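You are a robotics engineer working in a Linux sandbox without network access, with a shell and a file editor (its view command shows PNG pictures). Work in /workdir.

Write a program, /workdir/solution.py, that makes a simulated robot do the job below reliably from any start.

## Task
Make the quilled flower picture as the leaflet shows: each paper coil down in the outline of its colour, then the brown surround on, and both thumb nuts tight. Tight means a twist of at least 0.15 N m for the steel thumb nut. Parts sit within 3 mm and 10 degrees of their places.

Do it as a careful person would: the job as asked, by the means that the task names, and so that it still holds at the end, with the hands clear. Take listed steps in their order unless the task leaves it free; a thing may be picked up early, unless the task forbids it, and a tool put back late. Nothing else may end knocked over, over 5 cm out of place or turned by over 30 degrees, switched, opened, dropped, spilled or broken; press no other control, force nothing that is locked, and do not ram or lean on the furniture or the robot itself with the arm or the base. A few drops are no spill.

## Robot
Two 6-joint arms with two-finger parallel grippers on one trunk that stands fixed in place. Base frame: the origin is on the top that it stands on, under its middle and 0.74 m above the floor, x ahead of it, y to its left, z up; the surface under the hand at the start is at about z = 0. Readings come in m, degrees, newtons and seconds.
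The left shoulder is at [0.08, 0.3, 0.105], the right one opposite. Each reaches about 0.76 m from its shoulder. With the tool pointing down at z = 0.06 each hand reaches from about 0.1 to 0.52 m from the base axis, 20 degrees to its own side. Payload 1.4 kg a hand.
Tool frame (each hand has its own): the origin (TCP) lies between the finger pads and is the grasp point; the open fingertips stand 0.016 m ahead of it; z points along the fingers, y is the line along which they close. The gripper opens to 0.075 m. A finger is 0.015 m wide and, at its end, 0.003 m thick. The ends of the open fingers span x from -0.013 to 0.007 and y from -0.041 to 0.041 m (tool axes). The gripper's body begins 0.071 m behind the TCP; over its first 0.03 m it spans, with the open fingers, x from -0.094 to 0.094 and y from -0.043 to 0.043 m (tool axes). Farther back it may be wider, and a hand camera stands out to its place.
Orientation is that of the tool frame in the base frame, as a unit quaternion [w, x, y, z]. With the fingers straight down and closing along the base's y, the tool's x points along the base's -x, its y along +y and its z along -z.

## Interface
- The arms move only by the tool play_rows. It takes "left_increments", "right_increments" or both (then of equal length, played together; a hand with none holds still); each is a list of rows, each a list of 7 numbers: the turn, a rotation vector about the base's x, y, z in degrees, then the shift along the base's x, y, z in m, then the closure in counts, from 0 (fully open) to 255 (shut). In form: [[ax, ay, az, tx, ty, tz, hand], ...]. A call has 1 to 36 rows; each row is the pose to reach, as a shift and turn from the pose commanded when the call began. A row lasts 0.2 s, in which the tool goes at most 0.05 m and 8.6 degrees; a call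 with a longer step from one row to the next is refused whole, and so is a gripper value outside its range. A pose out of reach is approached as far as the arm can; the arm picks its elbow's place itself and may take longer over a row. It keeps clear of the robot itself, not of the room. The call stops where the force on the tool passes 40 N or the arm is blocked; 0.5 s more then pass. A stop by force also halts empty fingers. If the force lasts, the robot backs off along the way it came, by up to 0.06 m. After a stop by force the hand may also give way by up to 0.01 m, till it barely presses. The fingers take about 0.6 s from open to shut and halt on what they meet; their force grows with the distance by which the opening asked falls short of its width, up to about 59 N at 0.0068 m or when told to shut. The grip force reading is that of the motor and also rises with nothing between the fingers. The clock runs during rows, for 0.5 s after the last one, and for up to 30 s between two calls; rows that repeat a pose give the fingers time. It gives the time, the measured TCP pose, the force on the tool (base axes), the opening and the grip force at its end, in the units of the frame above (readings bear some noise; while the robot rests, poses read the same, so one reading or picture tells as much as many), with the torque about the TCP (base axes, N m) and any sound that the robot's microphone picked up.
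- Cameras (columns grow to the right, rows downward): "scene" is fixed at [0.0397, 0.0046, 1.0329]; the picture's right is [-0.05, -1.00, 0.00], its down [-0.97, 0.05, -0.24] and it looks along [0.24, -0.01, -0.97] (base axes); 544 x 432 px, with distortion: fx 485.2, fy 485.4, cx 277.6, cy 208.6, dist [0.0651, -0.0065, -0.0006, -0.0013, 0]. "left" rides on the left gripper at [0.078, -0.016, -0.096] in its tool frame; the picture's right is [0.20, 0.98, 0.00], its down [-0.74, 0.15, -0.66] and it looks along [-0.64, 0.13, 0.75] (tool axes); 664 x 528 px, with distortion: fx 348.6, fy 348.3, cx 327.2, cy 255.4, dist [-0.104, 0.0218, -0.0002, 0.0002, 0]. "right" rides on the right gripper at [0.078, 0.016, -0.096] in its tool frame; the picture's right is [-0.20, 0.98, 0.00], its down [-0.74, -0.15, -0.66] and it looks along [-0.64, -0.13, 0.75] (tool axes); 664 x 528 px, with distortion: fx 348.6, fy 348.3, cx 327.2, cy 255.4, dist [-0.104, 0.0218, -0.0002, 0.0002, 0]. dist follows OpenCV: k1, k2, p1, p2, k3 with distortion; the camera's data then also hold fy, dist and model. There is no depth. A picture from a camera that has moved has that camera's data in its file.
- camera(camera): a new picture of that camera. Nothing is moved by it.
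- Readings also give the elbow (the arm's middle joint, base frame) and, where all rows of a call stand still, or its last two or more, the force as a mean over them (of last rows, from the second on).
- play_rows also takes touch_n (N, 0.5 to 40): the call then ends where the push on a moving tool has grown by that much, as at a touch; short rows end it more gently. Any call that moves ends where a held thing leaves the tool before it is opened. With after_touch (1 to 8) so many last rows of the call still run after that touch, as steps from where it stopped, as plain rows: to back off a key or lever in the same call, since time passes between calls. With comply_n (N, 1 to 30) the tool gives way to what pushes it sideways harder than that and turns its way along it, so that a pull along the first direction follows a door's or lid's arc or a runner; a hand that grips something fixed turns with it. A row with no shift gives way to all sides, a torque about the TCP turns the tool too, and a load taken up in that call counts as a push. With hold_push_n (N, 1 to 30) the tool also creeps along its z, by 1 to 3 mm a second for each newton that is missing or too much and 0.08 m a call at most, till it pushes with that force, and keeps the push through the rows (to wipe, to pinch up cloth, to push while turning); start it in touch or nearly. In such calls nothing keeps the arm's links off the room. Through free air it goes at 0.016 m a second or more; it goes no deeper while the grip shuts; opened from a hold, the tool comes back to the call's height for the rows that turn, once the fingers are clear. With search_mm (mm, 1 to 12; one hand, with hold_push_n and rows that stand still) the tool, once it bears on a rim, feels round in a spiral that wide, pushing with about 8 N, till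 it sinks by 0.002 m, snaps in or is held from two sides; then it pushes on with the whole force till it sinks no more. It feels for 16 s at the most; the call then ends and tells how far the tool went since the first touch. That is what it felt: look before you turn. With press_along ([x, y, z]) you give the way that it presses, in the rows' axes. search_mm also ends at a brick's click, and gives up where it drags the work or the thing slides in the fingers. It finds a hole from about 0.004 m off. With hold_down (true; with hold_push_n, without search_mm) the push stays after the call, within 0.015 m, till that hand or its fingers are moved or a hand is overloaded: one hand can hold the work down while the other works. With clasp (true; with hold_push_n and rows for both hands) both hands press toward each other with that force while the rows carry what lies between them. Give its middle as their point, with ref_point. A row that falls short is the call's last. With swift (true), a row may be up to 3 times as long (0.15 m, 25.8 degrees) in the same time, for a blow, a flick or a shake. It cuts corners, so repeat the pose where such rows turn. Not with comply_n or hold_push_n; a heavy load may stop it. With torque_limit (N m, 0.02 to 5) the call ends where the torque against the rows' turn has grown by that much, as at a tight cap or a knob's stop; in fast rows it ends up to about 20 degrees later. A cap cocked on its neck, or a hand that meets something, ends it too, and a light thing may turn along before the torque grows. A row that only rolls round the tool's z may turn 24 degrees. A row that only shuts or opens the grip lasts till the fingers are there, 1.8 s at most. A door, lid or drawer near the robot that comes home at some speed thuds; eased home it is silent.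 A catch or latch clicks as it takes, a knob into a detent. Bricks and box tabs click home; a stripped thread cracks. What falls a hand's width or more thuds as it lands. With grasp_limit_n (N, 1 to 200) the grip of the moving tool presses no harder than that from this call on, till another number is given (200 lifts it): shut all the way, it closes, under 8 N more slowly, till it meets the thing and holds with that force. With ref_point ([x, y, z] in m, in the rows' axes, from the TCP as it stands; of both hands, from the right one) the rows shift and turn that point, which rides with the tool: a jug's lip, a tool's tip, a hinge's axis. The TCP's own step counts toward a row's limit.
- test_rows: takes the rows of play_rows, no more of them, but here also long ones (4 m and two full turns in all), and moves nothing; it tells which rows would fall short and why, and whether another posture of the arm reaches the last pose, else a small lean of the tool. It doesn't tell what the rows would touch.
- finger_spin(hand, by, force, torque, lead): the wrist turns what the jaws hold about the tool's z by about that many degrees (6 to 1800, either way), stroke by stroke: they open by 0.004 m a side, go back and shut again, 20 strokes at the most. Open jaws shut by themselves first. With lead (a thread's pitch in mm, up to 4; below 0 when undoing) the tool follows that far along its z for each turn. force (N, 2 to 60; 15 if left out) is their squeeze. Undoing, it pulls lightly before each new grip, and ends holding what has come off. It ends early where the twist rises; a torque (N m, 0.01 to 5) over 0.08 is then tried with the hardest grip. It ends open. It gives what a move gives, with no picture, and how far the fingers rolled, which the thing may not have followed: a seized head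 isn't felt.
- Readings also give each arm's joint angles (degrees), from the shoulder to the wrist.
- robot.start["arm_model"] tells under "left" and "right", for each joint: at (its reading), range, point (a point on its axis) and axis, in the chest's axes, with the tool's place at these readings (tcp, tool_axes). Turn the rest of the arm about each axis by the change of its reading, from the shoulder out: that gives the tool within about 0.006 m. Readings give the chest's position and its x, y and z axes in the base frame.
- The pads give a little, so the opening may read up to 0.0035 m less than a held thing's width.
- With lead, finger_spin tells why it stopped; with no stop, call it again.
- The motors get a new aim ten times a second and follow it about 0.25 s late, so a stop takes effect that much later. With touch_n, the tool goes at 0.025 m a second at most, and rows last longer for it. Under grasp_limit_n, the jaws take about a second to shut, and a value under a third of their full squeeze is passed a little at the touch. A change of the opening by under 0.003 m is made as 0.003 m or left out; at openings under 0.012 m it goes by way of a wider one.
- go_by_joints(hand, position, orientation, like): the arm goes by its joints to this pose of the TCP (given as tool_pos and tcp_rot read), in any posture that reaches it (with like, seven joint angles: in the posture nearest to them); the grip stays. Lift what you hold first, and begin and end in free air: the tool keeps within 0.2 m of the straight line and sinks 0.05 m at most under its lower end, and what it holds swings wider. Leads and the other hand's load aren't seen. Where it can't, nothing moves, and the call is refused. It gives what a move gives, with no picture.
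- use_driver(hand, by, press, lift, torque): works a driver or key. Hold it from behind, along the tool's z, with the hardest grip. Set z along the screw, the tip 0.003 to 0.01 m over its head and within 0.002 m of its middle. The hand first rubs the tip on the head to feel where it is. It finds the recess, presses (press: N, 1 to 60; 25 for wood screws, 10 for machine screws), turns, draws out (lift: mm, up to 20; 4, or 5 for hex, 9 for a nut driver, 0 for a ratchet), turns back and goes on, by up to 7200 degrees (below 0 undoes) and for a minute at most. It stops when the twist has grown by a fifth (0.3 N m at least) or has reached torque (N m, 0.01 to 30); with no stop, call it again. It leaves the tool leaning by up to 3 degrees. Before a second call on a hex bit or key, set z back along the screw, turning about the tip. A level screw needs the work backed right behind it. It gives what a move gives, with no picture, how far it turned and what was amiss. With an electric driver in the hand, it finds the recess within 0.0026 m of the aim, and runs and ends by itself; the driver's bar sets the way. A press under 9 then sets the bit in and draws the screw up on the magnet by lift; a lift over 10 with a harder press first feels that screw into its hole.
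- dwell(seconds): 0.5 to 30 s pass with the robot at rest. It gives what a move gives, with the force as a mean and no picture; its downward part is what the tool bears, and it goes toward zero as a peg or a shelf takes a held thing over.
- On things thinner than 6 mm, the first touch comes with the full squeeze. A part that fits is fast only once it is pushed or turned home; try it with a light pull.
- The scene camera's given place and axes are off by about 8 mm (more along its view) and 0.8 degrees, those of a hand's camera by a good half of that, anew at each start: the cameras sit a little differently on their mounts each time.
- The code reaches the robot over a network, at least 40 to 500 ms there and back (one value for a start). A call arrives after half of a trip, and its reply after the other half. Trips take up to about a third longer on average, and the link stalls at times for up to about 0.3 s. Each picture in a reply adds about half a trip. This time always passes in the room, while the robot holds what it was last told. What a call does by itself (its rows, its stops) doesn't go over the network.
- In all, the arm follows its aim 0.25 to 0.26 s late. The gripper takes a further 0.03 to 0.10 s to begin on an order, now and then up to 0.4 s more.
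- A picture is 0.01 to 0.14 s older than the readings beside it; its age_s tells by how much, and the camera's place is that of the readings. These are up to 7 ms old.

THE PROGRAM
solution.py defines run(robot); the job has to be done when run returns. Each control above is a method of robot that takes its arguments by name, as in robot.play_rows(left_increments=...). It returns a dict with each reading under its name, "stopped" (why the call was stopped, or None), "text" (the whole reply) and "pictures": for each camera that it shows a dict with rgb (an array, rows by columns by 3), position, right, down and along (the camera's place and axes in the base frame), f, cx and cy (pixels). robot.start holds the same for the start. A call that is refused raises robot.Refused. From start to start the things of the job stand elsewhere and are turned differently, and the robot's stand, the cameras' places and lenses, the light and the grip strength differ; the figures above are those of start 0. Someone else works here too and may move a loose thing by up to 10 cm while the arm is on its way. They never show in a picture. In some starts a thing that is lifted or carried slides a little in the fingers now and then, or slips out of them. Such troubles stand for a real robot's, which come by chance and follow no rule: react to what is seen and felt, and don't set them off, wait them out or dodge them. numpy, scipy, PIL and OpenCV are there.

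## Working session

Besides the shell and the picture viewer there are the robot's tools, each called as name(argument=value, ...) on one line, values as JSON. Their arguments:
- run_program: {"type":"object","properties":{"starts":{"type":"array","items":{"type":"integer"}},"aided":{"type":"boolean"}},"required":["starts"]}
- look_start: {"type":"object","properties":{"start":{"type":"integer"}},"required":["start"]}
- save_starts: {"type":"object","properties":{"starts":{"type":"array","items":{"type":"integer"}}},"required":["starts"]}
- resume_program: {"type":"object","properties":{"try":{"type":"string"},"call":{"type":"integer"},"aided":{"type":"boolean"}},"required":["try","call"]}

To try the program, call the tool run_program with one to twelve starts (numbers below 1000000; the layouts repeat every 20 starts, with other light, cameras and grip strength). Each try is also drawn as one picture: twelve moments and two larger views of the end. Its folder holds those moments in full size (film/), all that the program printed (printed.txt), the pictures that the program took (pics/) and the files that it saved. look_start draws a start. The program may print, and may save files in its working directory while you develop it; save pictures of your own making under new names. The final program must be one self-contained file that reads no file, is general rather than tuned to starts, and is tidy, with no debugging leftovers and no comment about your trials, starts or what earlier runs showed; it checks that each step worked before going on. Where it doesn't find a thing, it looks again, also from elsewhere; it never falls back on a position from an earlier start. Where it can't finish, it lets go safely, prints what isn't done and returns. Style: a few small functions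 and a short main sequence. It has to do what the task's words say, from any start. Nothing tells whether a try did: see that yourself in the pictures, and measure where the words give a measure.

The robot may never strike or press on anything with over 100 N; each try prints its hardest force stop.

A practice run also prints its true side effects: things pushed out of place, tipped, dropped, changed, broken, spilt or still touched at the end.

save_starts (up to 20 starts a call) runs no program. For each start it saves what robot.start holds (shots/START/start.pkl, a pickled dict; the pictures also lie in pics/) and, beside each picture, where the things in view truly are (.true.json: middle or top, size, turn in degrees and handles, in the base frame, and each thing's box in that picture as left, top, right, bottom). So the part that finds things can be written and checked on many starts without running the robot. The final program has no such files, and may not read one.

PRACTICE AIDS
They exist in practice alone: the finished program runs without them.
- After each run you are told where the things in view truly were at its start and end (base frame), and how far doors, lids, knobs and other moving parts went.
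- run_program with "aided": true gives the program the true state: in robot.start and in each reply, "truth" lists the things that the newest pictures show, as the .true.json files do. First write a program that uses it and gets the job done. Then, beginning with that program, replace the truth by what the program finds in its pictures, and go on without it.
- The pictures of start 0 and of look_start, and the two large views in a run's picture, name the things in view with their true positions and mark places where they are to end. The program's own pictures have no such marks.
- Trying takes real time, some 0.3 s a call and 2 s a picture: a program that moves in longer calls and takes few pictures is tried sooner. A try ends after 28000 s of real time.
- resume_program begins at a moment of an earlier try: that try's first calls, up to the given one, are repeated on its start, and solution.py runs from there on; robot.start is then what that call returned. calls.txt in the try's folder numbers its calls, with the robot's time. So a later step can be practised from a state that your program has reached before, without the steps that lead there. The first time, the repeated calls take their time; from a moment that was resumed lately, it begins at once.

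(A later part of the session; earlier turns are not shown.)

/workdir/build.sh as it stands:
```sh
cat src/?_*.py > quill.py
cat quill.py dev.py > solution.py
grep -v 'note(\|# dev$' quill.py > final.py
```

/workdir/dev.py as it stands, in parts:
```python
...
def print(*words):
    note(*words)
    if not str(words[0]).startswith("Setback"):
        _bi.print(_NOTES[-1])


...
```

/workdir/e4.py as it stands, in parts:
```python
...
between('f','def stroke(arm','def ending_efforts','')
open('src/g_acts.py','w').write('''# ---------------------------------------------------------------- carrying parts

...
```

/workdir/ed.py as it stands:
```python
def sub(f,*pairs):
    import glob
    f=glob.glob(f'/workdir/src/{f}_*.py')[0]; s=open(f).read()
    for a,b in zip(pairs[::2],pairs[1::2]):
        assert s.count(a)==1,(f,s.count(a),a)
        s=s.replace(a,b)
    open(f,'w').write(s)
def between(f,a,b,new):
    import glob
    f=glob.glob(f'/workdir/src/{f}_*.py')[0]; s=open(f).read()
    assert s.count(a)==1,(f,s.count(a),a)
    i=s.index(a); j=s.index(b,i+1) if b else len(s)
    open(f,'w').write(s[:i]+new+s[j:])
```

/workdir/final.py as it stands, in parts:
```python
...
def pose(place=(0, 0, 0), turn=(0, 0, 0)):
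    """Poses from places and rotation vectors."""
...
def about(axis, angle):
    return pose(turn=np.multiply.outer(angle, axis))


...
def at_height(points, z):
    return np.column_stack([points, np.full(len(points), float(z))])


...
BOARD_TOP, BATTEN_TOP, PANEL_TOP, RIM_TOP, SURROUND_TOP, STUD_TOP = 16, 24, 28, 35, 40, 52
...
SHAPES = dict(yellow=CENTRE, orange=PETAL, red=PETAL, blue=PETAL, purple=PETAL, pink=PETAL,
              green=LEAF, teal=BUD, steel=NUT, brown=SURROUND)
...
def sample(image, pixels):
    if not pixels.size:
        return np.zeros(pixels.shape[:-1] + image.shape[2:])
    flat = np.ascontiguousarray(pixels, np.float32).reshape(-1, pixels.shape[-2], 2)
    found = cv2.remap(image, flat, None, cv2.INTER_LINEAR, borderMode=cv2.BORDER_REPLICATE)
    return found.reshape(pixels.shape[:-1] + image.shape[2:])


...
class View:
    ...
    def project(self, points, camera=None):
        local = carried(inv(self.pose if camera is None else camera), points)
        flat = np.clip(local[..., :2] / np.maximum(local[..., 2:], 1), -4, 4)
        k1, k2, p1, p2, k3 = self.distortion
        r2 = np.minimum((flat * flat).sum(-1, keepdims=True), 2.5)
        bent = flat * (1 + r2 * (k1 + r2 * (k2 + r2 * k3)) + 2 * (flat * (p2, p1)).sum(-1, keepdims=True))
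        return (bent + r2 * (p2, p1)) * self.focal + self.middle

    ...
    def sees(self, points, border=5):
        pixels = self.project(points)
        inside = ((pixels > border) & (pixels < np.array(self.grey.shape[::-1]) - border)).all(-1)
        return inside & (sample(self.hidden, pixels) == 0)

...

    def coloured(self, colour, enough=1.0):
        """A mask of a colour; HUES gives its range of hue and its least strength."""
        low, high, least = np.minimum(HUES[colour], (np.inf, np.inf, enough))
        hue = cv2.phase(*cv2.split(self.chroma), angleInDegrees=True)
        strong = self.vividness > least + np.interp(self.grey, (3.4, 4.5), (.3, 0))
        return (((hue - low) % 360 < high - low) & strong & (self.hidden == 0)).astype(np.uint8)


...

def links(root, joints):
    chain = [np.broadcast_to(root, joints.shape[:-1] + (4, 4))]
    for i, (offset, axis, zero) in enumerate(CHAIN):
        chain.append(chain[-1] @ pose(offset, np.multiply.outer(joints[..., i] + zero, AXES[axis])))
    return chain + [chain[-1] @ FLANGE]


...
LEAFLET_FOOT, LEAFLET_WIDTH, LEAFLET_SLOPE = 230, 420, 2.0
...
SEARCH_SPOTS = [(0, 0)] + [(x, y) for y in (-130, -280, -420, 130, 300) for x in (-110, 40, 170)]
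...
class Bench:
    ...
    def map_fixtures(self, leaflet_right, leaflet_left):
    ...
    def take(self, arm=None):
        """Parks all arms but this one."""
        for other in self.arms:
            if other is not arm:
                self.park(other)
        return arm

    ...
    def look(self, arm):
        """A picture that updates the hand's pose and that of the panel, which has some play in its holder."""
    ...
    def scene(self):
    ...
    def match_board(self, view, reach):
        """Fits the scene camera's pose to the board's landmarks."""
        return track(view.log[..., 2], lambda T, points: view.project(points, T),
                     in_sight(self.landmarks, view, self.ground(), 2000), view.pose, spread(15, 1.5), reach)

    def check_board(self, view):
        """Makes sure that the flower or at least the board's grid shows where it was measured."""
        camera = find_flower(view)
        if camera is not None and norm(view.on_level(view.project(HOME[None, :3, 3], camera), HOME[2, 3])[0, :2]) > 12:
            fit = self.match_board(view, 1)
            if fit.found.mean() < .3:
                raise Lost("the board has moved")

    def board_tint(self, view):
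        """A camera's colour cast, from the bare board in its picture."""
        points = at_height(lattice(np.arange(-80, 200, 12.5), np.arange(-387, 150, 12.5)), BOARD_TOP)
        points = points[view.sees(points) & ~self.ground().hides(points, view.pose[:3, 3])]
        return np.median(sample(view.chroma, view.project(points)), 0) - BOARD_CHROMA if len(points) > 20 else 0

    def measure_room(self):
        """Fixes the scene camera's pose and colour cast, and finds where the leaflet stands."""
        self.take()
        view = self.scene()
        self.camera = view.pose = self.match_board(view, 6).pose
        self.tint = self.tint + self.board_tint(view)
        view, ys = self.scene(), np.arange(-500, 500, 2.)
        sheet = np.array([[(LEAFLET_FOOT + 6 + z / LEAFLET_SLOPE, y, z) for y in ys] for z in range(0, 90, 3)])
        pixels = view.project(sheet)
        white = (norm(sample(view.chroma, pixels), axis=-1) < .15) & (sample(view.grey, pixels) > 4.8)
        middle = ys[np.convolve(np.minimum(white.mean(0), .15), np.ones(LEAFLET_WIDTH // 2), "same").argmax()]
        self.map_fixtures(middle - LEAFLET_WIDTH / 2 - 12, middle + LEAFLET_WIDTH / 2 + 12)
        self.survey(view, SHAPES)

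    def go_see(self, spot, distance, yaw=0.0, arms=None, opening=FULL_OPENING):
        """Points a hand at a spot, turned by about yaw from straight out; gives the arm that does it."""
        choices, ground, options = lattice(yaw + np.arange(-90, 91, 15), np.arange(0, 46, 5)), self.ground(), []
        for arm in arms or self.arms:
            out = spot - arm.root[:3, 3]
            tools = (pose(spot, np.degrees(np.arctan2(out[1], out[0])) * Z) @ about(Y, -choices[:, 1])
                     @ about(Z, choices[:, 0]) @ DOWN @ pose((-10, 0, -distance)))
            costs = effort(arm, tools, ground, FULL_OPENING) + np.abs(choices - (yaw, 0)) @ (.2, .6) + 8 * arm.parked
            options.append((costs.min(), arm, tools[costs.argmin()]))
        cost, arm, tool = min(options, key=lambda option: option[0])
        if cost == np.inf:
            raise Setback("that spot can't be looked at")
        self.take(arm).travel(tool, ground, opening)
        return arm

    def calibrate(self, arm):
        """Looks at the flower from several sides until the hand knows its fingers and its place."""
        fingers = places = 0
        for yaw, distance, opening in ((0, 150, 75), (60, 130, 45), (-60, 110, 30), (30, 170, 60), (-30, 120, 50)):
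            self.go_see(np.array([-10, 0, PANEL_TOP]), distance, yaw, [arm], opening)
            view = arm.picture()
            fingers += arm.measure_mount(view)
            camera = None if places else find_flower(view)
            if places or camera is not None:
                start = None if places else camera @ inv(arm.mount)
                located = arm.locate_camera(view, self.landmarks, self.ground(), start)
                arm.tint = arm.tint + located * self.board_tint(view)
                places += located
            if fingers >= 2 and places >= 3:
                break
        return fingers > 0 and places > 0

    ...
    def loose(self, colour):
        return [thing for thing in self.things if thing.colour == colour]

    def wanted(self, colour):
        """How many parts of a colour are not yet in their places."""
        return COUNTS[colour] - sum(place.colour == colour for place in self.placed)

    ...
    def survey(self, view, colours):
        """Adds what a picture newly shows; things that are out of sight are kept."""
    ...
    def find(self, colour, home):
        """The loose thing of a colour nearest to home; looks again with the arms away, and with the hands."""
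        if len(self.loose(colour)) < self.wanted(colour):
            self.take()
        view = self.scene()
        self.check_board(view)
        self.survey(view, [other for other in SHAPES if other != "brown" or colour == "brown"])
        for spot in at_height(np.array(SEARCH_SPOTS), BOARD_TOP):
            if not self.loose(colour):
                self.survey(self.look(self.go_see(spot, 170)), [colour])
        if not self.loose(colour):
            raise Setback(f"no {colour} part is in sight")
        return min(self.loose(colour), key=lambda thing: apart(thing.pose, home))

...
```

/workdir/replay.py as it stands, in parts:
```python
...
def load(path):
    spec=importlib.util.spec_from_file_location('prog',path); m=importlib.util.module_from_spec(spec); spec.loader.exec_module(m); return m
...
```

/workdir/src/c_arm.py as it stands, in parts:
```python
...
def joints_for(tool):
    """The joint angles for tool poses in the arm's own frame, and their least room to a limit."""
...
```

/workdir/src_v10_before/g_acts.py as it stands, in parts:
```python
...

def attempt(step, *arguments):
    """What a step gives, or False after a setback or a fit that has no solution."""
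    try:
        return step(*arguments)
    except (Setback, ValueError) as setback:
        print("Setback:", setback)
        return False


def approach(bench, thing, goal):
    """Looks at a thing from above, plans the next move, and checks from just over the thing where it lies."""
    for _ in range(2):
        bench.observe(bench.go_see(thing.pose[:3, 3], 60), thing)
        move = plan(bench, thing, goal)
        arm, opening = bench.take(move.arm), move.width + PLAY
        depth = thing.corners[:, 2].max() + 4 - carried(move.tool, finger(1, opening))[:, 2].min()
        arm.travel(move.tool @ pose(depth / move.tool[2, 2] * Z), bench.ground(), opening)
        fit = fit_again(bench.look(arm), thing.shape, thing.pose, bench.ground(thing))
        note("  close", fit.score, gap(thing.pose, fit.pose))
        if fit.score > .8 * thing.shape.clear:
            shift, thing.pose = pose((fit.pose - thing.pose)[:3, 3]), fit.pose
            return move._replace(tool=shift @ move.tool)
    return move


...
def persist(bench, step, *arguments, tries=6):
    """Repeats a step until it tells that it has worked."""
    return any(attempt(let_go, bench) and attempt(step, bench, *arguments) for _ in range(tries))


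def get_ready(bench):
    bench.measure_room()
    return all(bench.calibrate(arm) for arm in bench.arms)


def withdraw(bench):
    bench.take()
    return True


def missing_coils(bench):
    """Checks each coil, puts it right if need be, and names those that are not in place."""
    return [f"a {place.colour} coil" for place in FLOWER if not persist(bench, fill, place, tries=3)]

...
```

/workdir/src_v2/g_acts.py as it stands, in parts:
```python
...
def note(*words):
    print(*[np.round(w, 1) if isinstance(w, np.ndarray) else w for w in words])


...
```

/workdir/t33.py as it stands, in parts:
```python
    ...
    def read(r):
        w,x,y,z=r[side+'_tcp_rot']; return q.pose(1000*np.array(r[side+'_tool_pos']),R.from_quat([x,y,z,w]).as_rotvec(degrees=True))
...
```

```bash
cd /workdir && python - <<'E'
from ed import *
between('e','    def measure_room','    def go_see','''    def measure_scene_camera(self):
        """Fixes the scene camera's pose and colour cast."""
        self.take()
        view = self.scene()
        self.camera = view.pose = self.match_board(view, 6).pose
        self.tint = self.tint + self.board_tint(view)

    def take_stock(self, views):
        """Finds where the leaflet stands and what lies about."""
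        ys = np.arange(-500, 500, 2.)
        sheet = np.array([[(LEAFLET_FOOT + 6 + z / LEAFLET_SLOPE, y, z) for y in ys] for z in range(0, 90, 3)])
        white = np.max([view.white(sheet).mean(0) for view in views], 0)
        middle = ys[np.convolve(np.minimum(white, .15), np.ones(LEAFLET_WIDTH // 2), "same").argmax()]
        note("leaflet", middle)
        self.map_fixtures(middle - LEAFLET_WIDTH / 2 - 12, middle + LEAFLET_WIDTH / 2 + 12)
        for view in views:
            self.survey(view, SHAPES)

''')
sub('e','''    def calibrate(self, arm):''','''    def sweep(self):
        """Hand pictures of one part of the table after another."""
        for spot in at_height(np.array(SEARCH_SPOTS), BOARD_TOP):
            arm = attempt(self.go_see, spot, 170)
            if arm:
                yield self.look(arm)

    def calibrate(self, arm):''')
between('e','        if len(self.loose(colour)) < self.wanted(colour):','        if not self.loose(colour):\n            raise','''        if self.camera is not None:
            if len(self.loose(colour)) < self.wanted(colour):
                self.take()
            view = self.scene()
            self.check_board(view)
            self.survey(view, [other for other in SHAPES if other != "brown" or colour == "brown"])
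        for view in [] if self.loose(colour) else self.sweep():
            self.survey(view, [colour])
            if self.loose(colour):
                break
''')
sub('b','''    def coloured(self''','''    def white(self, points):
        pixels = self.project(points)
        return self.sees(points) & (norm(sample(self.chroma, pixels), axis=-1) < .15) & (sample(self.grey, pixels) > 4.8)

    def coloured(self''')
between('g','def get_ready','def withdraw','''def get_ready(bench):
    """Measures the room and the hands; where the scene camera is of no use, the hands look round in its stead."""
    if bench.camera is not None:
        bench.measure_scene_camera()
        bench.take_stock([bench.scene()])
    if not all(bench.calibrate(arm) for arm in bench.arms):
        return False
    if bench.camera is None:
        bench.take_stock(list(bench.sweep()))
    return True


''')
s=open('src/g_acts.py').read()
i=s.index('def attempt'); j=s.index('def approach'); att=s[i:j]
open('src/g_acts.py','w').write(s[:i]+s[j:])
sub('c','def links(root',att+'def links(root')
E
sh build.sh && python names.py final.py; cat > exp4.py <<'E'


FLATTEST_VIEW = -1
def make_picture(bench):
    print("ready", persist(bench, get_ready, tries=3), bench.base[:2, 3])
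    note([(t.colour, t.pose[:2, 3].round().tolist()) for t in bench.things])
    return []
E
cat exp4.py >> solution.py
```

```text
unused set()
unused methods []
long lines [359]
```

run_program(starts=[307,1049,1000,1001,1002,1003,1008,1013,1015,1016,1039,1011])

```text
start 307: the program ran to its end; ended at 22 s after 15 calls; force stops 0; side effects: none; picture: runs/035_start307/film.png
truly, at the start (base frame, m): centre coil middle [0.176, -0.003, 0.009], turned -139.0 degrees; petal coil middle [0.27, -0.065, 0.025], turned -50.0 degrees; petal coil middle [0.538, -0.063, 0.025], turned -38.0 degrees; petal coil middle [0.28, 0.008, 0.025], turned 48.0 degrees; petal coil middle [0.48, -0.043, 0.025], turned 77.0 degrees; petal coil middle [0.328, -0.133, 0.025], turned -92.0 degrees; leaf coil middle [0.393, -0.033, 0.025], turned 170.0 degrees; bud coil middle [0.206, -0.105, 0.009], turned 90.0 degrees; leaf coil middle [0.488, -0.158, 0.025], turned -95.0 degrees; bud coil middle [0.494, 0.077, 0.025], turned 118.0 degrees; picture surround middle [0.335, 0.45, 0.03], turned -90.0 degrees; steel thumb nut middle [0.525, 0.024, 0.023], turned -68.0 degrees; steel thumb nut middle [0.54, 0.24, 0.023], turned 113.0 degrees; quilling board middle [0.38, 0.185, 0.013], turned -90.0 degrees; picture panel middle [0.335, 0.185, 0.034], turned -90.0 degrees; quilling leaflet middle [0.665, 0.185, 0.133], turned -90.0 degrees
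truly, at the end (base frame, m): centre coil middle [0.176, -0.003, 0.009], turned -139.0 degrees; petal coil middle [0.27, -0.065, 0.025], turned -50.0 degrees; petal coil middle [0.538, -0.063, 0.025], turned -38.0 degrees; petal coil middle [0.28, 0.008, 0.025], turned 48.0 degrees; petal coil middle [0.48, -0.043, 0.025], turned 77.0 degrees; petal coil middle [0.328, -0.133, 0.025], turned -92.0 degrees; leaf coil middle [0.393, -0.033, 0.025], turned 170.0 degrees; bud coil middle [0.206, -0.105, 0.009], turned 90.0 degrees; leaf coil middle [0.488, -0.158, 0.025], turned -95.0 degrees; bud coil middle [0.494, 0.077, 0.025], turned 118.0 degrees; picture surround middle [0.335, 0.45, 0.03], turned -90.0 degrees; steel thumb nut middle [0.525, 0.024, 0.023], turned -68.0 degrees; steel thumb nut middle [0.54, 0.24, 0.023], turned 113.0 degrees; picture panel middle [0.335, 0.185, 0.034], turned -90.0 degrees; quilling board middle [0.38, 0.185, 0.013], turned -90.0 degrees; quilling leaflet middle [0.665, 0.185, 0.133], turned -90.0 degrees
[5] Setback: the left arm stopped: out of reach
[10] Setback: the left arm stopped: out of reach
[15] Setback: the left arm stopped: out of reach
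[15] Not done: everything.
[15] cpu 1 robot time 22.0

start 1049: the program ran to its end; ended at 206 s after 72 calls; force stops 0; side effects: none; picture: runs/035_start1049/film.png
truly, at the start (base frame, m): centre coil middle [0.144, 0.064, 0.009], turned -58.0 degrees; petal coil middle [0.331, -0.29, 0.025], turned 16.0 degrees; petal coil middle [0.268, -0.062, 0.025], turned 19.0 degrees; petal coil middle [0.421, -0.294, 0.025], turned -27.0 degrees; petal coil middle [0.443, -0.183, 0.025], turned 117.0 degrees; leaf coil middle [0.336, -0.11, 0.025], turned 159.0 degrees; leaf coil middle [0.305, -0.202, 0.025], turned 160.0 degrees; bud coil middle [0.459, 0.002, 0.025], turned 139.0 degrees; picture surround middle [0.285, 0.35, 0.03], turned -90.0 degrees; steel thumb nut middle [0.444, 0.051, 0.023], turned 88.0 degrees; steel thumb nut middle [0.439, -0.089, 0.023], turned -90.0 degrees; quilling board middle [0.33, 0.085, 0.013], turned -90.0 degrees; picture panel middle [0.285, 0.085, 0.034], turned -90.0 degrees; quilling leaflet middle [0.627, 0.087, 0.133], turned -90.0 degrees; orange t-shirt middle [0.344, 0.657, 0.038], its own corners (two of the hem, then the upper outer ends) [[0.3, 0.672, 0.005], [0.355, 0.675, 0.005], [0.443, 0.676, 0.005], [0.299, 0.605, 0.005]], the middle of its top edge [0.374, 0.655, 0.061], 19% lying open; grey shirt tray middle [0.35, 0.665, 0.043], turned -90.0 degrees
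truly, at the end (base frame, m): centre coil middle [0.144, 0.064, 0.009], turned -58.0 degrees; petal coil middle [0.331, -0.29, 0.025], turned 16.0 degrees; petal coil middle [0.421, -0.294, 0.025], turned -27.0 degrees; petal coil middle [0.443, -0.183, 0.025], turned 117.0 degrees; bud coil middle [0.459, 0.002, 0.025], turned 139.0 degrees; picture surround middle [0.285, 0.35, 0.03], turned -90.0 degrees; steel thumb nut middle [0.444, 0.051, 0.023], turned 88.0 degrees; steel thumb nut middle [0.439, -0.089, 0.023], turned -90.0 degrees; orange t-shirt middle [0.344, 0.657, 0.038], its own corners (two of the hem, then the upper outer ends) [[0.3, 0.672, 0.005], [0.355, 0.675, 0.005], [0.443, 0.676, 0.005], [0.299, 0.605, 0.005]], the middle of its top edge [0.374, 0.655, 0.061], 19% lying open; grey shirt tray middle [0.35, 0.665, 0.043], turned -90.0 degrees
[71] ready True [-287.8  -79.5]
[72] The picture is finished.
[72] cpu 20 robot time 205.7

start 1000: the program ran to its end; ended at 14 s after 11 calls; force stops 0; side effects: none; picture: runs/035_start1000/film.png
truly, at the start (base frame, m): centre coil middle [0.316, -0.114, 0.025], turned -16.0 degrees; petal coil middle [0.227, -0.306, 0.025], turned 160.0 degrees; petal coil middle [0.335, -0.174, 0.025], turned -49.0 degrees; petal coil middle [0.198, -0.111, 0.011], turned 79.0 degrees; petal coil middle [0.398, -0.178, 0.025], turned -9.0 degrees; petal coil middle [0.335, -0.306, 0.025], turned -89.0 degrees; leaf coil middle [0.362, -0.071, 0.025], turned -71.0 degrees; bud coil middle [0.218, -0.263, 0.025], turned -88.0 degrees; leaf coil middle [0.53, -0.15, 0.025], turned 55.0 degrees; bud coil middle [0.505, -0.013, 0.025], turned 46.0 degrees; picture surround middle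 [0.335, 0.35, 0.03], turned -90.0 degrees; steel thumb nut middle [0.537, 0.13, 0.023], turned 1.0 degrees; steel thumb nut middle [0.507, 0.261, 0.023], turned -9.0 degrees; quilling board middle [0.38, 0.085, 0.013], turned -90.0 degrees; picture panel middle [0.335, 0.085, 0.034], turned -90.0 degrees; quilling leaflet middle [0.669, 0.108, 0.133], turned -91.0 degrees
truly, at the end (base frame, m): centre coil middle [0.316, -0.114, 0.025], turned -16.0 degrees; petal coil middle [0.227, -0.306, 0.025], turned 160.0 degrees; petal coil middle [0.335, -0.174, 0.025], turned -49.0 degrees; petal coil middle [0.198, -0.111, 0.011], turned 79.0 degrees; petal coil middle [0.398, -0.178, 0.025], turned -9.0 degrees; petal coil middle [0.335, -0.306, 0.025], turned -89.0 degrees; leaf coil middle [0.362, -0.071, 0.025], turned -71.0 degrees; bud coil middle [0.218, -0.263, 0.025], turned -88.0 degrees; leaf coil middle [0.53, -0.15, 0.025], turned 55.0 degrees; bud coil middle [0.505, -0.013, 0.025], turned 46.0 degrees; picture surround middle [0.335, 0.35, 0.03], turned -90.0 degrees; steel thumb nut middle [0.537, 0.13, 0.023], turned 1.0 degrees; steel thumb nut middle [0.507, 0.261, 0.023], turned -9.0 degrees; picture panel middle [0.335, 0.085, 0.034], turned -90.0 degrees; quilling board middle [0.38, 0.085, 0.013], turned -90.0 degrees; quilling leaflet middle [0.669, 0.108, 0.133], turned -91.0 degrees
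[5] Setback: the left arm stopped: out of reach
[8] Setback: the left arm stopped: out of reach
[11] Setback: the left arm stopped: out of reach
[11] Not done: everything.
[11] cpu 1 robot time 13.9

start 1001: the program ran to its end; ended at 14 s after 13 calls; force stops 0; side effects: none; picture: runs/035_start1001/film.png
truly, at the start (base frame, m): centre coil middle [0.189, -0.074, 0.009], turned 66.0 degrees; petal coil middle [0.193, -0.155, 0.011], turned 33.0 degrees; petal coil middle [0.41, -0.258, 0.025], turned -59.0 degrees; petal coil middle [0.28, -0.024, 0.025], turned 173.0 degrees; petal coil middle [0.51, -0.203, 0.025], turned -115.0 degrees; petal coil middle [0.451, -0.283, 0.011], turned -26.0 degrees; leaf coil middle [0.436, -0.05, 0.025], turned 0.0 degrees; bud coil middle [0.204, -0.229, 0.009], turned 89.0 degrees; leaf coil middle [0.356, -0.103, 0.025], turned 81.0 degrees; bud coil middle [0.539, -0.042, 0.025], turned 13.0 degrees; picture surround middle [0.335, 0.4, 0.03], turned -90.0 degrees; steel thumb nut middle [0.481, 0.284, 0.023], turned -69.0 degrees; steel thumb nut middle [0.534, 0.188, 0.023], turned -180.0 degrees; quilling board middle [0.38, 0.135, 0.013], turned -90.0 degrees; picture panel middle [0.335, 0.135, 0.034], turned -90.0 degrees; quilling leaflet middle [0.664, 0.051, 0.133], turned -91.0 degrees
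truly, at the end (base frame, m): centre coil middle [0.189, -0.074, 0.009], turned 66.0 degrees; petal coil middle [0.193, -0.155, 0.011], turned 33.0 degrees; petal coil middle [0.41, -0.258, 0.025], turned -59.0 degrees; petal coil middle [0.28, -0.024, 0.025], turned 173.0 degrees; petal coil middle [0.51, -0.203, 0.025], turned -115.0 degrees; petal coil middle [0.451, -0.283, 0.011], turned -26.0 degrees; leaf coil middle [0.436, -0.05, 0.025], turned 0.0 degrees; bud coil middle [0.204, -0.229, 0.009], turned 89.0 degrees; leaf coil middle [0.356, -0.103, 0.025], turned 81.0 degrees; bud coil middle [0.539, -0.042, 0.025], turned 13.0 degrees; picture surround middle [0.335, 0.4, 0.03], turned -90.0 degrees; steel thumb nut middle [0.481, 0.284, 0.023], turned -69.0 degrees; steel thumb nut middle [0.534, 0.188, 0.023], turned -180.0 degrees; picture panel middle [0.335, 0.135, 0.034], turned -90.0 degrees; quilling board middle [0.38, 0.135, 0.013], turned -90.0 degrees; quilling leaflet middle [0.664, 0.051, 0.133], turned -91.0 degrees
[5] Setback: the left arm stopped: out of reach
[8] Setback: the left arm stopped: out of reach
[13] Setback: the left arm stopped: out of reach
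[13] Not done: everything.
[13] cpu 1 robot time 14.1

start 1002: the program ran to its end; ended at 205 s after 72 calls; force stops 0; side effects: none; picture: runs/035_start1002/film.png
truly, at the start (base frame, m): centre coil middle [0.179, -0.087, 0.025], turned 81.0 degrees; petal coil middle [0.129, -0.168, 0.009], turned -91.0 degrees; petal coil middle [0.291, -0.196, 0.025], turned -147.0 degrees; petal coil middle [0.25, -0.071, 0.025], turned 175.0 degrees; petal coil middle [0.487, -0.208, 0.025], turned 53.0 degrees; petal coil middle [0.442, -0.298, 0.025], turned -170.0 degrees; leaf coil middle [0.408, -0.134, 0.025], turned -131.0 degrees; bud coil middle [0.211, -0.331, 0.009], turned 0.0 degrees; leaf coil middle [0.306, -0.308, 0.025], turned 45.0 degrees; bud coil middle [0.443, -0.012, 0.025], turned -120.0 degrees; picture surround middle [0.285, 0.35, 0.03], turned -90.0 degrees; steel thumb nut middle [0.351, -0.084, 0.023], turned 41.0 degrees; steel thumb nut middle [0.479, 0.19, 0.023], turned 132.0 degrees; quilling board middle [0.33, 0.085, 0.013], turned -90.0 degrees; picture panel middle [0.285, 0.085, 0.034], turned -90.0 degrees; quilling leaflet middle [0.613, 0.1, 0.133], turned -90.0 degrees
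truly, at the end (base frame, m): centre coil middle [0.179, -0.087, 0.025], turned 81.0 degrees; petal coil middle [0.129, -0.168, 0.009], turned -91.0 degrees; petal coil middle [0.291, -0.196, 0.025], turned -147.0 degrees; petal coil middle [0.25, -0.071, 0.025], turned 175.0 degrees; petal coil middle [0.487, -0.208, 0.025], turned 53.0 degrees; petal coil middle [0.442, -0.298, 0.025], turned -170.0 degrees; leaf coil middle [0.408, -0.134, 0.025], turned -131.0 degrees; bud coil middle [0.211, -0.331, 0.009], turned 0.0 degrees; leaf coil middle [0.306, -0.308, 0.025], turned 45.0 degrees; bud coil middle [0.443, -0.012, 0.025], turned -120.0 degrees; picture surround middle [0.285, 0.35, 0.03], turned -90.0 degrees; steel thumb nut middle [0.351, -0.084, 0.023], turned 41.0 degrees; steel thumb nut middle [0.479, 0.19, 0.023], turned 132.0 degrees; orange t-shirt middle [0.344, 0.657, 0.038], its own corners (two of the hem, then the upper outer ends) [[0.3, 0.672, 0.005], [0.355, 0.675, 0.005], [0.443, 0.676, 0.005], [0.299, 0.605, 0.005]], the middle of its top edge [0.374, 0.655, 0.061], 19% lying open; grey shirt tray middle [0.35, 0.665, 0.043], turned -90.0 degrees; picture panel middle [0.285, 0.085, 0.034], turned -90.0 degrees
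[3] Setback: the left arm stopped: out of reach
[71] ready True [-287.8  -98.6]
[72] The picture is finished.
[72] cpu 21 robot time 204.6

start 1003: the program ran to its end; ended at 19 s after 13 calls; force stops 0; side effects: none; picture: runs/035_start1003/film.png
truly, at the start (base frame, m): centre coil middle [0.201, -0.134, 0.009], turned 80.0 degrees; petal coil middle [0.252, -0.31, 0.025], turned 46.0 degrees; petal coil middle [0.462, -0.364, 0.025], turned 89.0 degrees; petal coil middle [0.198, -0.021, 0.009], turned -92.0 degrees; petal coil middle [0.334, -0.224, 0.025], turned 90.0 degrees; petal coil middle [0.542, -0.282, 0.025], turned 19.0 degrees; leaf coil middle [0.53, 0.035, 0.025], turned -77.0 degrees; bud coil middle [0.2, -0.216, 0.009], turned 7.0 degrees; leaf coil middle [0.49, -0.21, 0.025], turned -126.0 degrees; bud coil middle [0.532, -0.152, 0.025], turned 100.0 degrees; picture surround middle [0.335, 0.3, 0.03], turned -90.0 degrees; steel thumb nut middle [0.483, -0.101, 0.023], turned -154.0 degrees; steel thumb nut middle [0.531, 0.121, 0.023], turned -106.0 degrees; quilling board middle [0.38, 0.035, 0.013], turned -90.0 degrees; picture panel middle [0.335, 0.035, 0.034], turned -90.0 degrees; orange t-shirt middle [0.394, 0.607, 0.038], its own corners (two of the hem, then the upper outer ends) [[0.35, 0.622, 0.005], [0.405, 0.625, 0.005], [0.493, 0.626, 0.005], [0.349, 0.555, 0.005]], the middle of its top edge [0.424, 0.605, 0.061], 19% lying open
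truly, at the end (base frame, m): centre coil middle [0.201, -0.134, 0.009], turned 80.0 degrees; petal coil middle [0.252, -0.31, 0.025], turned 46.0 degrees; petal coil middle [0.462, -0.364, 0.025], turned 89.0 degrees; petal coil middle [0.198, -0.021, 0.009], turned -92.0 degrees; petal coil middle [0.334, -0.224, 0.025], turned 90.0 degrees; petal coil middle [0.542, -0.282, 0.025], turned 19.0 degrees; leaf coil middle [0.53, 0.035, 0.025], turned -77.0 degrees; bud coil middle [0.2, -0.216, 0.009], turned 7.0 degrees; leaf coil middle [0.49, -0.21, 0.025], turned -126.0 degrees; bud coil middle [0.532, -0.152, 0.025], turned 100.0 degrees; picture surround middle [0.335, 0.3, 0.03], turned -90.0 degrees; steel thumb nut middle [0.483, -0.101, 0.023], turned -154.0 degrees; steel thumb nut middle [0.531, 0.121, 0.023], turned -106.0 degrees; picture panel middle [0.335, 0.035, 0.034], turned -90.0 degrees; quilling board middle [0.38, 0.035, 0.013], turned -90.0 degrees; quilling leaflet middle [0.664, 0.038, 0.133], turned -91.0 degrees
[5] Setback: the left arm stopped: out of reach
[8] Setback: the left arm stopped: out of reach
[13] Setback: the left arm stopped: out of reach
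[13] Not done: everything.
[13] cpu 1 robot time 18.6

start 1008: the program ran to its end; ended at 16 s after 13 calls; force stops 0; side effects: none; picture: runs/035_start1008/film.png
truly, at the start (base frame, m): centre coil middle [0.241, -0.107, 0.025], turned -161.0 degrees; petal coil middle [0.178, -0.161, 0.009], turned -160.0 degrees; petal coil middle [0.393, -0.349, 0.009], turned -10.0 degrees; petal coil middle [0.347, -0.117, 0.025], turned -119.0 degrees; petal coil middle [0.447, -0.18, 0.025], turned 163.0 degrees; petal coil middle [0.368, -0.26, 0.025], turned -128.0 degrees; leaf coil middle [0.519, -0.119, 0.025], turned -79.0 degrees; bud coil middle [0.203, -0.312, 0.009], turned 90.0 degrees; leaf coil middle [0.501, -0.238, 0.025], turned -68.0 degrees; bud coil middle [0.423, -0.09, 0.025], turned 116.0 degrees; picture surround middle [0.335, 0.35, 0.03], turned -90.0 degrees; steel thumb nut middle [0.483, 0.059, 0.023], turned -70.0 degrees; steel thumb nut middle [0.482, -0.036, 0.023], turned 147.0 degrees; quilling board middle [0.38, 0.085, 0.013], turned -90.0 degrees; picture panel middle [0.335, 0.085, 0.034], turned -90.0 degrees; quilling leaflet middle [0.671, 0.09, 0.133], turned -89.0 degrees
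truly, at the end (base frame, m): centre coil middle [0.241, -0.107, 0.025], turned -161.0 degrees; petal coil middle [0.178, -0.161, 0.009], turned -160.0 degrees; petal coil middle [0.393, -0.349, 0.009], turned -10.0 degrees; petal coil middle [0.347, -0.117, 0.025], turned -119.0 degrees; petal coil middle [0.447, -0.18, 0.025], turned 163.0 degrees; petal coil middle [0.368, -0.26, 0.025], turned -128.0 degrees; leaf coil middle [0.519, -0.119, 0.025], turned -79.0 degrees; bud coil middle [0.203, -0.312, 0.009], turned 90.0 degrees; leaf coil middle [0.501, -0.238, 0.025], turned -68.0 degrees; bud coil middle [0.423, -0.09, 0.025], turned 116.0 degrees; picture surround middle [0.335, 0.35, 0.03], turned -90.0 degrees; steel thumb nut middle [0.483, 0.059, 0.023], turned -70.0 degrees; steel thumb nut middle [0.482, -0.036, 0.023], turned 147.0 degrees; picture panel middle [0.335, 0.085, 0.034], turned -90.0 degrees; quilling board middle [0.38, 0.085, 0.013], turned -90.0 degrees; quilling leaflet middle [0.671, 0.09, 0.133], turned -89.0 degrees
[5] Setback: the left arm stopped: out of reach
[8] Setback: the left arm stopped: out of reach
[13] Setback: the left arm stopped: out of reach
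[13] Not done: everything.
[13] cpu 1 robot time 16.2

start 1013: the program ran to its end; ended at 17 s after 15 calls; force stops 0; side effects: none; picture: runs/035_start1013/film.png
truly, at the start (base frame, m): centre coil middle [0.181, 0.129, 0.009], turned -129.0 degrees; petal coil middle [0.168, -0.168, 0.009], turned 156.0 degrees; petal coil middle [0.47, -0.282, 0.011], turned 170.0 degrees; petal coil middle [0.201, -0.041, 0.009], turned 114.0 degrees; petal coil middle [0.4, -0.161, 0.025], turned -42.0 degrees; petal coil middle [0.395, -0.261, 0.025], turned 51.0 degrees; leaf coil middle [0.478, -0.002, 0.025], turned -109.0 degrees; bud coil middle [0.172, -0.221, 0.009], turned 154.0 degrees; leaf coil middle [0.495, -0.191, 0.025], turned 128.0 degrees; bud coil middle [0.422, -0.082, 0.025], turned -124.0 degrees; picture surround middle [0.335, 0.4, 0.03], turned -90.0 degrees; steel thumb nut middle [0.473, 0.198, 0.023], turned -100.0 degrees; steel thumb nut middle [0.492, 0.067, 0.023], turned 101.0 degrees; quilling board middle [0.38, 0.135, 0.013], turned -90.0 degrees; picture panel middle [0.335, 0.135, 0.034], turned -90.0 degrees; quilling leaflet middle [0.669, 0.115, 0.133], turned -92.0 degrees
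truly, at the end (base frame, m): centre coil middle [0.181, 0.129, 0.009], turned -129.0 degrees; petal coil middle [0.168, -0.168, 0.009], turned 156.0 degrees; petal coil middle [0.47, -0.282, 0.011], turned 170.0 degrees; petal coil middle [0.201, -0.041, 0.009], turned 114.0 degrees; petal coil middle [0.4, -0.161, 0.025], turned -42.0 degrees; petal coil middle [0.395, -0.261, 0.025], turned 51.0 degrees; leaf coil middle [0.478, -0.002, 0.025], turned -109.0 degrees; bud coil middle [0.172, -0.221, 0.009], turned 154.0 degrees; leaf coil middle [0.495, -0.191, 0.025], turned 128.0 degrees; bud coil middle [0.422, -0.082, 0.025], turned -124.0 degrees; picture surround middle [0.335, 0.4, 0.03], turned -90.0 degrees; steel thumb nut middle [0.473, 0.198, 0.023], turned -100.0 degrees; picture panel middle [0.335, 0.135, 0.034], turned -90.0 degrees; quilling board middle [0.38, 0.135, 0.013], turned -90.0 degrees; quilling leaflet middle [0.669, 0.115, 0.133], turned -92.0 degrees
[5] Setback: the left arm stopped: out of reach
[10] Setback: the left arm stopped: out of reach
[15] Setback: the left arm stopped: out of reach
[15] Not done: everything.
[15] cpu 1 robot time 17.3

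start 1015: the program ran to its end; ended at 16 s after 11 calls; force stops 0; side effects: none; picture: runs/035_start1015/film.png
truly, at the start (base frame, m): centre coil middle [0.354, -0.034, 0.025], turned 177.0 degrees; petal coil middle [0.183, -0.153, 0.009], turned -119.0 degrees; petal coil middle [0.509, -0.159, 0.025], turned -157.0 degrees; petal coil middle [0.202, -0.047, 0.009], turned 114.0 degrees; petal coil middle [0.409, -0.176, 0.025], turned 49.0 degrees; petal coil middle [0.438, -0.249, 0.025], turned -162.0 degrees; leaf coil middle [0.483, 0.135, 0.025], turned 148.0 degrees; bud coil middle [0.224, -0.282, 0.009], turned -1.0 degrees; leaf coil middle [0.498, -0.215, 0.025], turned 71.0 degrees; bud coil middle [0.499, -0.048, 0.025], turned 108.0 degrees; picture surround middle [0.335, 0.4, 0.03], turned -90.0 degrees; steel thumb nut middle [0.48, 0.288, 0.023], turned 71.0 degrees; steel thumb nut middle [0.511, 0.047, 0.023], turned 78.0 degrees; quilling board middle [0.38, 0.135, 0.013], turned -90.0 degrees; picture panel middle [0.335, 0.135, 0.034], turned -90.0 degrees; quilling leaflet middle [0.666, 0.108, 0.133], turned -92.0 degrees
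truly, at the end (base frame, m): centre coil middle [0.354, -0.034, 0.025], turned 177.0 degrees; petal coil middle [0.183, -0.153, 0.009], turned -119.0 degrees; petal coil middle [0.509, -0.159, 0.025], turned -157.0 degrees; petal coil middle [0.202, -0.047, 0.009], turned 114.0 degrees; petal coil middle [0.409, -0.176, 0.025], turned 49.0 degrees; petal coil middle [0.438, -0.249, 0.025], turned -162.0 degrees; leaf coil middle [0.483, 0.135, 0.025], turned 148.0 degrees; bud coil middle [0.224, -0.282, 0.009], turned -1.0 degrees; leaf coil middle [0.498, -0.215, 0.025], turned 71.0 degrees; bud coil middle [0.499, -0.048, 0.025], turned 108.0 degrees; picture surround middle [0.335, 0.4, 0.03], turned -90.0 degrees; steel thumb nut middle [0.48, 0.288, 0.023], turned 71.0 degrees; picture panel middle [0.335, 0.135, 0.034], turned -90.0 degrees; quilling board middle [0.38, 0.135, 0.013], turned -90.0 degrees; quilling leaflet middle [0.666, 0.108, 0.133], turned -92.0 degrees
[5] Setback: the left arm stopped: out of reach
[8] Setback: the left arm stopped: out of reach
[11] Setback: the left arm stopped: out of reach
[11] Not done: everything.
[11] cpu 1 robot time 15.9

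start 1016: the program ran to its end; ended at 13 s after 11 calls; force stops 0; side effects: none; picture: runs/035_start1016/film.png
truly, at the start (base frame, m): centre coil middle [0.293, -0.145, 0.025], turned 151.0 degrees; petal coil middle [0.18, -0.213, 0.009], turned -83.0 degrees; petal coil middle [0.358, -0.231, 0.025], turned 126.0 degrees; petal coil middle [0.177, -0.125, 0.009], turned 169.0 degrees; petal coil middle [0.347, -0.337, 0.025], turned -89.0 degrees; petal coil middle [0.431, -0.31, 0.025], turned 6.0 degrees; leaf coil middle [0.508, 0.121, 0.025], turned -23.0 degrees; bud coil middle [0.185, -0.275, 0.009], turned 90.0 degrees; leaf coil middle [0.54, -0.277, 0.025], turned -46.0 degrees; bud coil middle [0.533, -0.134, 0.025], turned -36.0 degrees; picture surround middle [0.335, 0.3, 0.03], turned -90.0 degrees; steel thumb nut middle [0.539, -0.064, 0.023], turned -115.0 degrees; steel thumb nut middle [0.465, 0.178, 0.023], turned 90.0 degrees; quilling board middle [0.38, 0.035, 0.013], turned -90.0 degrees; picture panel middle [0.335, 0.035, 0.034], turned -90.0 degrees; orange t-shirt middle [0.394, 0.607, 0.038], its own corners (two of the hem, then the upper outer ends) [[0.35, 0.622, 0.005], [0.405, 0.625, 0.005], [0.493, 0.626, 0.005], [0.349, 0.555, 0.005]], the middle of its top edge [0.424, 0.605, 0.061], 19% lying open
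truly, at the end (base frame, m): centre coil middle [0.293, -0.145, 0.025], turned 151.0 degrees; petal coil middle [0.18, -0.213, 0.009], turned -83.0 degrees; petal coil middle [0.358, -0.231, 0.025], turned 126.0 degrees; petal coil middle [0.177, -0.125, 0.009], turned 169.0 degrees; petal coil middle [0.347, -0.337, 0.025], turned -89.0 degrees; petal coil middle [0.431, -0.31, 0.025], turned 6.0 degrees; leaf coil middle [0.508, 0.121, 0.025], turned -23.0 degrees; bud coil middle [0.185, -0.275, 0.009], turned 90.0 degrees; leaf coil middle [0.54, -0.277, 0.025], turned -46.0 degrees; bud coil middle [0.533, -0.134, 0.025], turned -36.0 degrees; picture surround middle [0.335, 0.3, 0.03], turned -90.0 degrees; steel thumb nut middle [0.539, -0.064, 0.023], turned -115.0 degrees; steel thumb nut middle [0.465, 0.178, 0.023], turned 90.0 degrees; picture panel middle [0.335, 0.035, 0.034], turned -90.0 degrees; quilling board middle [0.38, 0.035, 0.013], turned -90.0 degrees; quilling leaflet middle [0.676, -0.032, 0.133], turned -90.0 degrees
[5] Setback: the left arm stopped: out of reach
[8] Setback: the left arm stopped: out of reach
[11] Setback: the left arm stopped: out of reach
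[11] Not done: everything.
[11] cpu 0 robot time 12.5

start 1039: the program ran to its end; ended at 177 s after 67 calls; force stops 0; side effects: none; picture: runs/035_start1039/film.png
truly, at the start (base frame, m): centre coil middle [0.182, -0.175, 0.009], turned 140.0 degrees; petal coil middle [0.197, -0.394, 0.011], turned -115.0 degrees; petal coil middle [0.379, -0.392, 0.025], turned -50.0 degrees; petal coil middle [0.346, -0.218, 0.025], turned 156.0 degrees; petal coil middle [0.453, -0.322, 0.025], turned -123.0 degrees; petal coil middle [0.581, -0.313, 0.009], turned -78.0 degrees; leaf coil middle [0.517, 0.065, 0.025], turned 126.0 degrees; bud coil middle [0.2, -0.291, 0.009], turned -30.0 degrees; leaf coil middle [0.457, -0.404, 0.025], turned -13.0 degrees; bud coil middle [0.54, -0.138, 0.025], turned 91.0 degrees; picture surround middle [0.335, 0.25, 0.03], turned -90.0 degrees; steel thumb nut middle [0.484, -0.128, 0.023], turned -127.0 degrees; steel thumb nut middle [0.529, -0.237, 0.023], turned -21.0 degrees; orange t-shirt middle [0.394, 0.557, 0.038], its own corners (two of the hem, then the upper outer ends) [[0.35, 0.572, 0.005], [0.405, 0.575, 0.005], [0.493, 0.576, 0.005], [0.349, 0.505, 0.005]], the middle of its top edge [0.424, 0.555, 0.061], 19% lying open; grey shirt tray middle [0.4, 0.565, 0.043], turned -90.0 degrees; picture panel middle [0.335, -0.015, 0.034], turned -90.0 degrees
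truly, at the end (base frame, m): centre coil middle [0.182, -0.175, 0.009], turned 140.0 degrees; petal coil middle [0.197, -0.394, 0.011], turned -115.0 degrees; petal coil middle [0.379, -0.392, 0.025], turned -50.0 degrees; petal coil middle [0.346, -0.218, 0.025], turned 156.0 degrees; petal coil middle [0.453, -0.322, 0.025], turned -123.0 degrees; petal coil middle [0.581, -0.313, 0.009], turned -78.0 degrees; leaf coil middle [0.517, 0.065, 0.025], turned 126.0 degrees; bud coil middle [0.2, -0.291, 0.009], turned -30.0 degrees; leaf coil middle [0.457, -0.404, 0.025], turned -13.0 degrees; bud coil middle [0.54, -0.138, 0.025], turned 91.0 degrees; picture surround middle [0.335, 0.25, 0.03], turned -90.0 degrees; steel thumb nut middle [0.484, -0.128, 0.023], turned -127.0 degrees; steel thumb nut middle [0.529, -0.237, 0.023], turned -21.0 degrees; orange t-shirt middle [0.394, 0.557, 0.038], its own corners (two of the hem, then the upper outer ends) [[0.35, 0.572, 0.005], [0.405, 0.575, 0.005], [0.493, 0.576, 0.005], [0.349, 0.505, 0.005]], the middle of its top edge [0.424, 0.555, 0.061], 19% lying open; grey shirt tray middle [0.4, 0.565, 0.043], turned -90.0 degrees
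[66] ready True [-322.    36.5]
[67] The picture is finished.
[67] cpu 20 robot time 176.5

start 1011: the program ran to its end; ended at 13 s after 11 calls; force stops 0; side effects: none; picture: runs/035_start1011/film.png
truly, at the start (base frame, m): centre coil middle [0.167, -0.076, 0.009], turned -112.0 degrees; petal coil middle [0.266, -0.291, 0.025], turned -114.0 degrees; petal coil middle [0.33, -0.283, 0.025], turned 132.0 degrees; petal coil middle [0.304, -0.101, 0.025], turned -38.0 degrees; petal coil middle [0.53, -0.19, 0.025], turned -6.0 degrees; petal coil middle [0.505, -0.244, 0.025], turned 0.0 degrees; leaf coil middle [0.506, -0.005, 0.025], turned 177.0 degrees; bud coil middle [0.195, -0.206, 0.009], turned 89.0 degrees; leaf coil middle [0.358, -0.197, 0.025], turned -59.0 degrees; bud coil middle [0.527, 0.037, 0.025], turned -137.0 degrees; picture surround middle [0.335, 0.35, 0.03], turned -90.0 degrees; steel thumb nut middle [0.479, 0.096, 0.023], turned 85.0 degrees; steel thumb nut middle [0.506, 0.242, 0.023], turned -32.0 degrees; quilling board middle [0.38, 0.085, 0.013], turned -90.0 degrees; picture panel middle [0.335, 0.085, 0.034], turned -90.0 degrees; quilling leaflet middle [0.671, 0.048, 0.133], turned -89.0 degrees
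truly, at the end (base frame, m): centre coil middle [0.167, -0.076, 0.009], turned -112.0 degrees; petal coil middle [0.266, -0.291, 0.025], turned -114.0 degrees; petal coil middle [0.33, -0.283, 0.025], turned 132.0 degrees; petal coil middle [0.304, -0.101, 0.025], turned -38.0 degrees; petal coil middle [0.53, -0.19, 0.025], turned -6.0 degrees; petal coil middle [0.505, -0.244, 0.025], turned 0.0 degrees; leaf coil middle [0.506, -0.005, 0.025], turned 177.0 degrees; bud coil middle [0.195, -0.206, 0.009], turned 89.0 degrees; leaf coil middle [0.358, -0.197, 0.025], turned -59.0 degrees; bud coil middle [0.527, 0.037, 0.025], turned -137.0 degrees; picture surround middle [0.335, 0.35, 0.03], turned -90.0 degrees; steel thumb nut middle [0.479, 0.096, 0.023], turned 85.0 degrees; steel thumb nut middle [0.506, 0.242, 0.023], turned -32.0 degrees; picture panel middle [0.335, 0.085, 0.034], turned -90.0 degrees; quilling board middle [0.38, 0.085, 0.013], turned -90.0 degrees; quilling leaflet middle [0.671, 0.048, 0.133], turned -89.0 degrees
[3] Setback: the left arm stopped: out of reach
[8] Setback: the left arm stopped: out of reach
[11] Setback: the left arm stopped: out of reach
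[11] Not done: everything.
[11] cpu 1 robot time 12.5
```

```bash
cd /workdir && cat > t102.py <<'E'
import pickle,numpy as np, quill as q
np.set_printoptions(suppress=True,precision=1,linewidth=200)
log=pickle.load(open('runs/035_start1000/log.pkl','rb'))
for n,k,r in log[3:6]:
    if n=='play_rows': print(r['text'][:420]); print(r['left_joint angles'], r['left_tool_pos'])
root=q.pose((60,300,105))
for z in (120,140,160,190):
  for lean in (0,10,20):
    o=[]
    for az in (-15,-35,-55):
        T=root@q.about(q.Z,az)@q.pose((270,0,z-105))@q.about(q.Y,-lean)@q.DOWN
        o.append(q.joints_for(q.inv(root)@T)[1])
    print(z,lean,np.array(o), q.joints_for(q.inv(root)@T)[0])
E
python t102.py
```

```text
time: 4.5
left_tool_pos: [0.2701, 0.1489, 0.1882]
left_tcp_rot: [0.024, 0.0, 1.0, -0.017]
left_ft_force: [-1.8, 0.4, -0.4]
left_ft_torque: [-0.05, -0.05, -0.03]
left_grip_width: 0.0749
left_finger_force: 0.1
left_joint angles: [30.6, 3.7, 0.0, 86.0, 87.0, 89.7, 30.5]
left_elbow: [0.0921, 0.2811, 0.368]
right_tool_pos: [0.3983, -0.2979, 0.1308]
right_tcp_rot: [0.001, 0.001, 1.0, 0.002]
right_ft_force: [-0.1, -0.6, 0.7
[30.6, 3.7, 0.0, 86.0, 87.0, 89.7, 30.5] [0.2701, 0.1489, 0.1882]
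time: 7.2
left_tool_pos: [0.2711, 0.0492, 0.1883]
left_tcp_rot: [0.036, 0.002, 0.999, -0.038]
left_ft_force: [-2.2, 2.6, -2.5]
left_ft_torque: [-0.14, -0.09, -0.04]
left_grip_width: 0.0749
left_finger_force: 0.0
left_joint angles: [44.4, 15.5, 0.0, 71.9, 86.6, 89.7, 44.2]
left_elbow: [0.1249, 0.237, 0.3591]
left hand out of reach, approached as far as the arm can: row 7 (row 7: joint 4 at its end (1 is at the shoulde
[44.4, 15.5, 0.0, 71.9, 86.6, 89.7, 44.2] [0.2711, 0.0492, 0.1883]
120 0 [13. 13. 13.] [-55.    9.1  95.9  75.   90.   -0. ]
120 10 [22.8 22.8 22.8] [-55.   -0.1 105.   65.2  90.    0. ]
120 20 [32.8 32.8 32.8] [-55.   -9.4 114.2  55.2  90.   -0. ]
140 0 [8.4 8.4 8.4] [-55.    9.2  91.2  79.6  90.   -0. ]
140 10 [18.3 18.3 18.3] [-55.   -0.1 100.3  69.7  90.    0. ]
140 20 [28.3 28.3 28.3] [-55.   -9.3 109.6  59.7  90.   -0. ]
160 0 [3.8 3.8 3.8] [-55.    9.6  86.1  84.2  90.   -0. ]
160 10 [13.7 13.7 13.7] [-55.    0.4  95.3  74.3  90.    0. ]
160 20 [23.8 23.8 23.8] [-55.   -8.9 104.6  64.2  90.   -0. ]
190 0 [-3.5 -3.5 -3.5] [-55.   11.   77.5  91.5  90.   -0. ]
190 10 [6.7 6.7 6.7] [-55.    1.7  87.   81.3  90.    0. ]
190 20 [17. 17. 17.] [-55.   -7.6  96.6  71.   90.   -0. ]
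```

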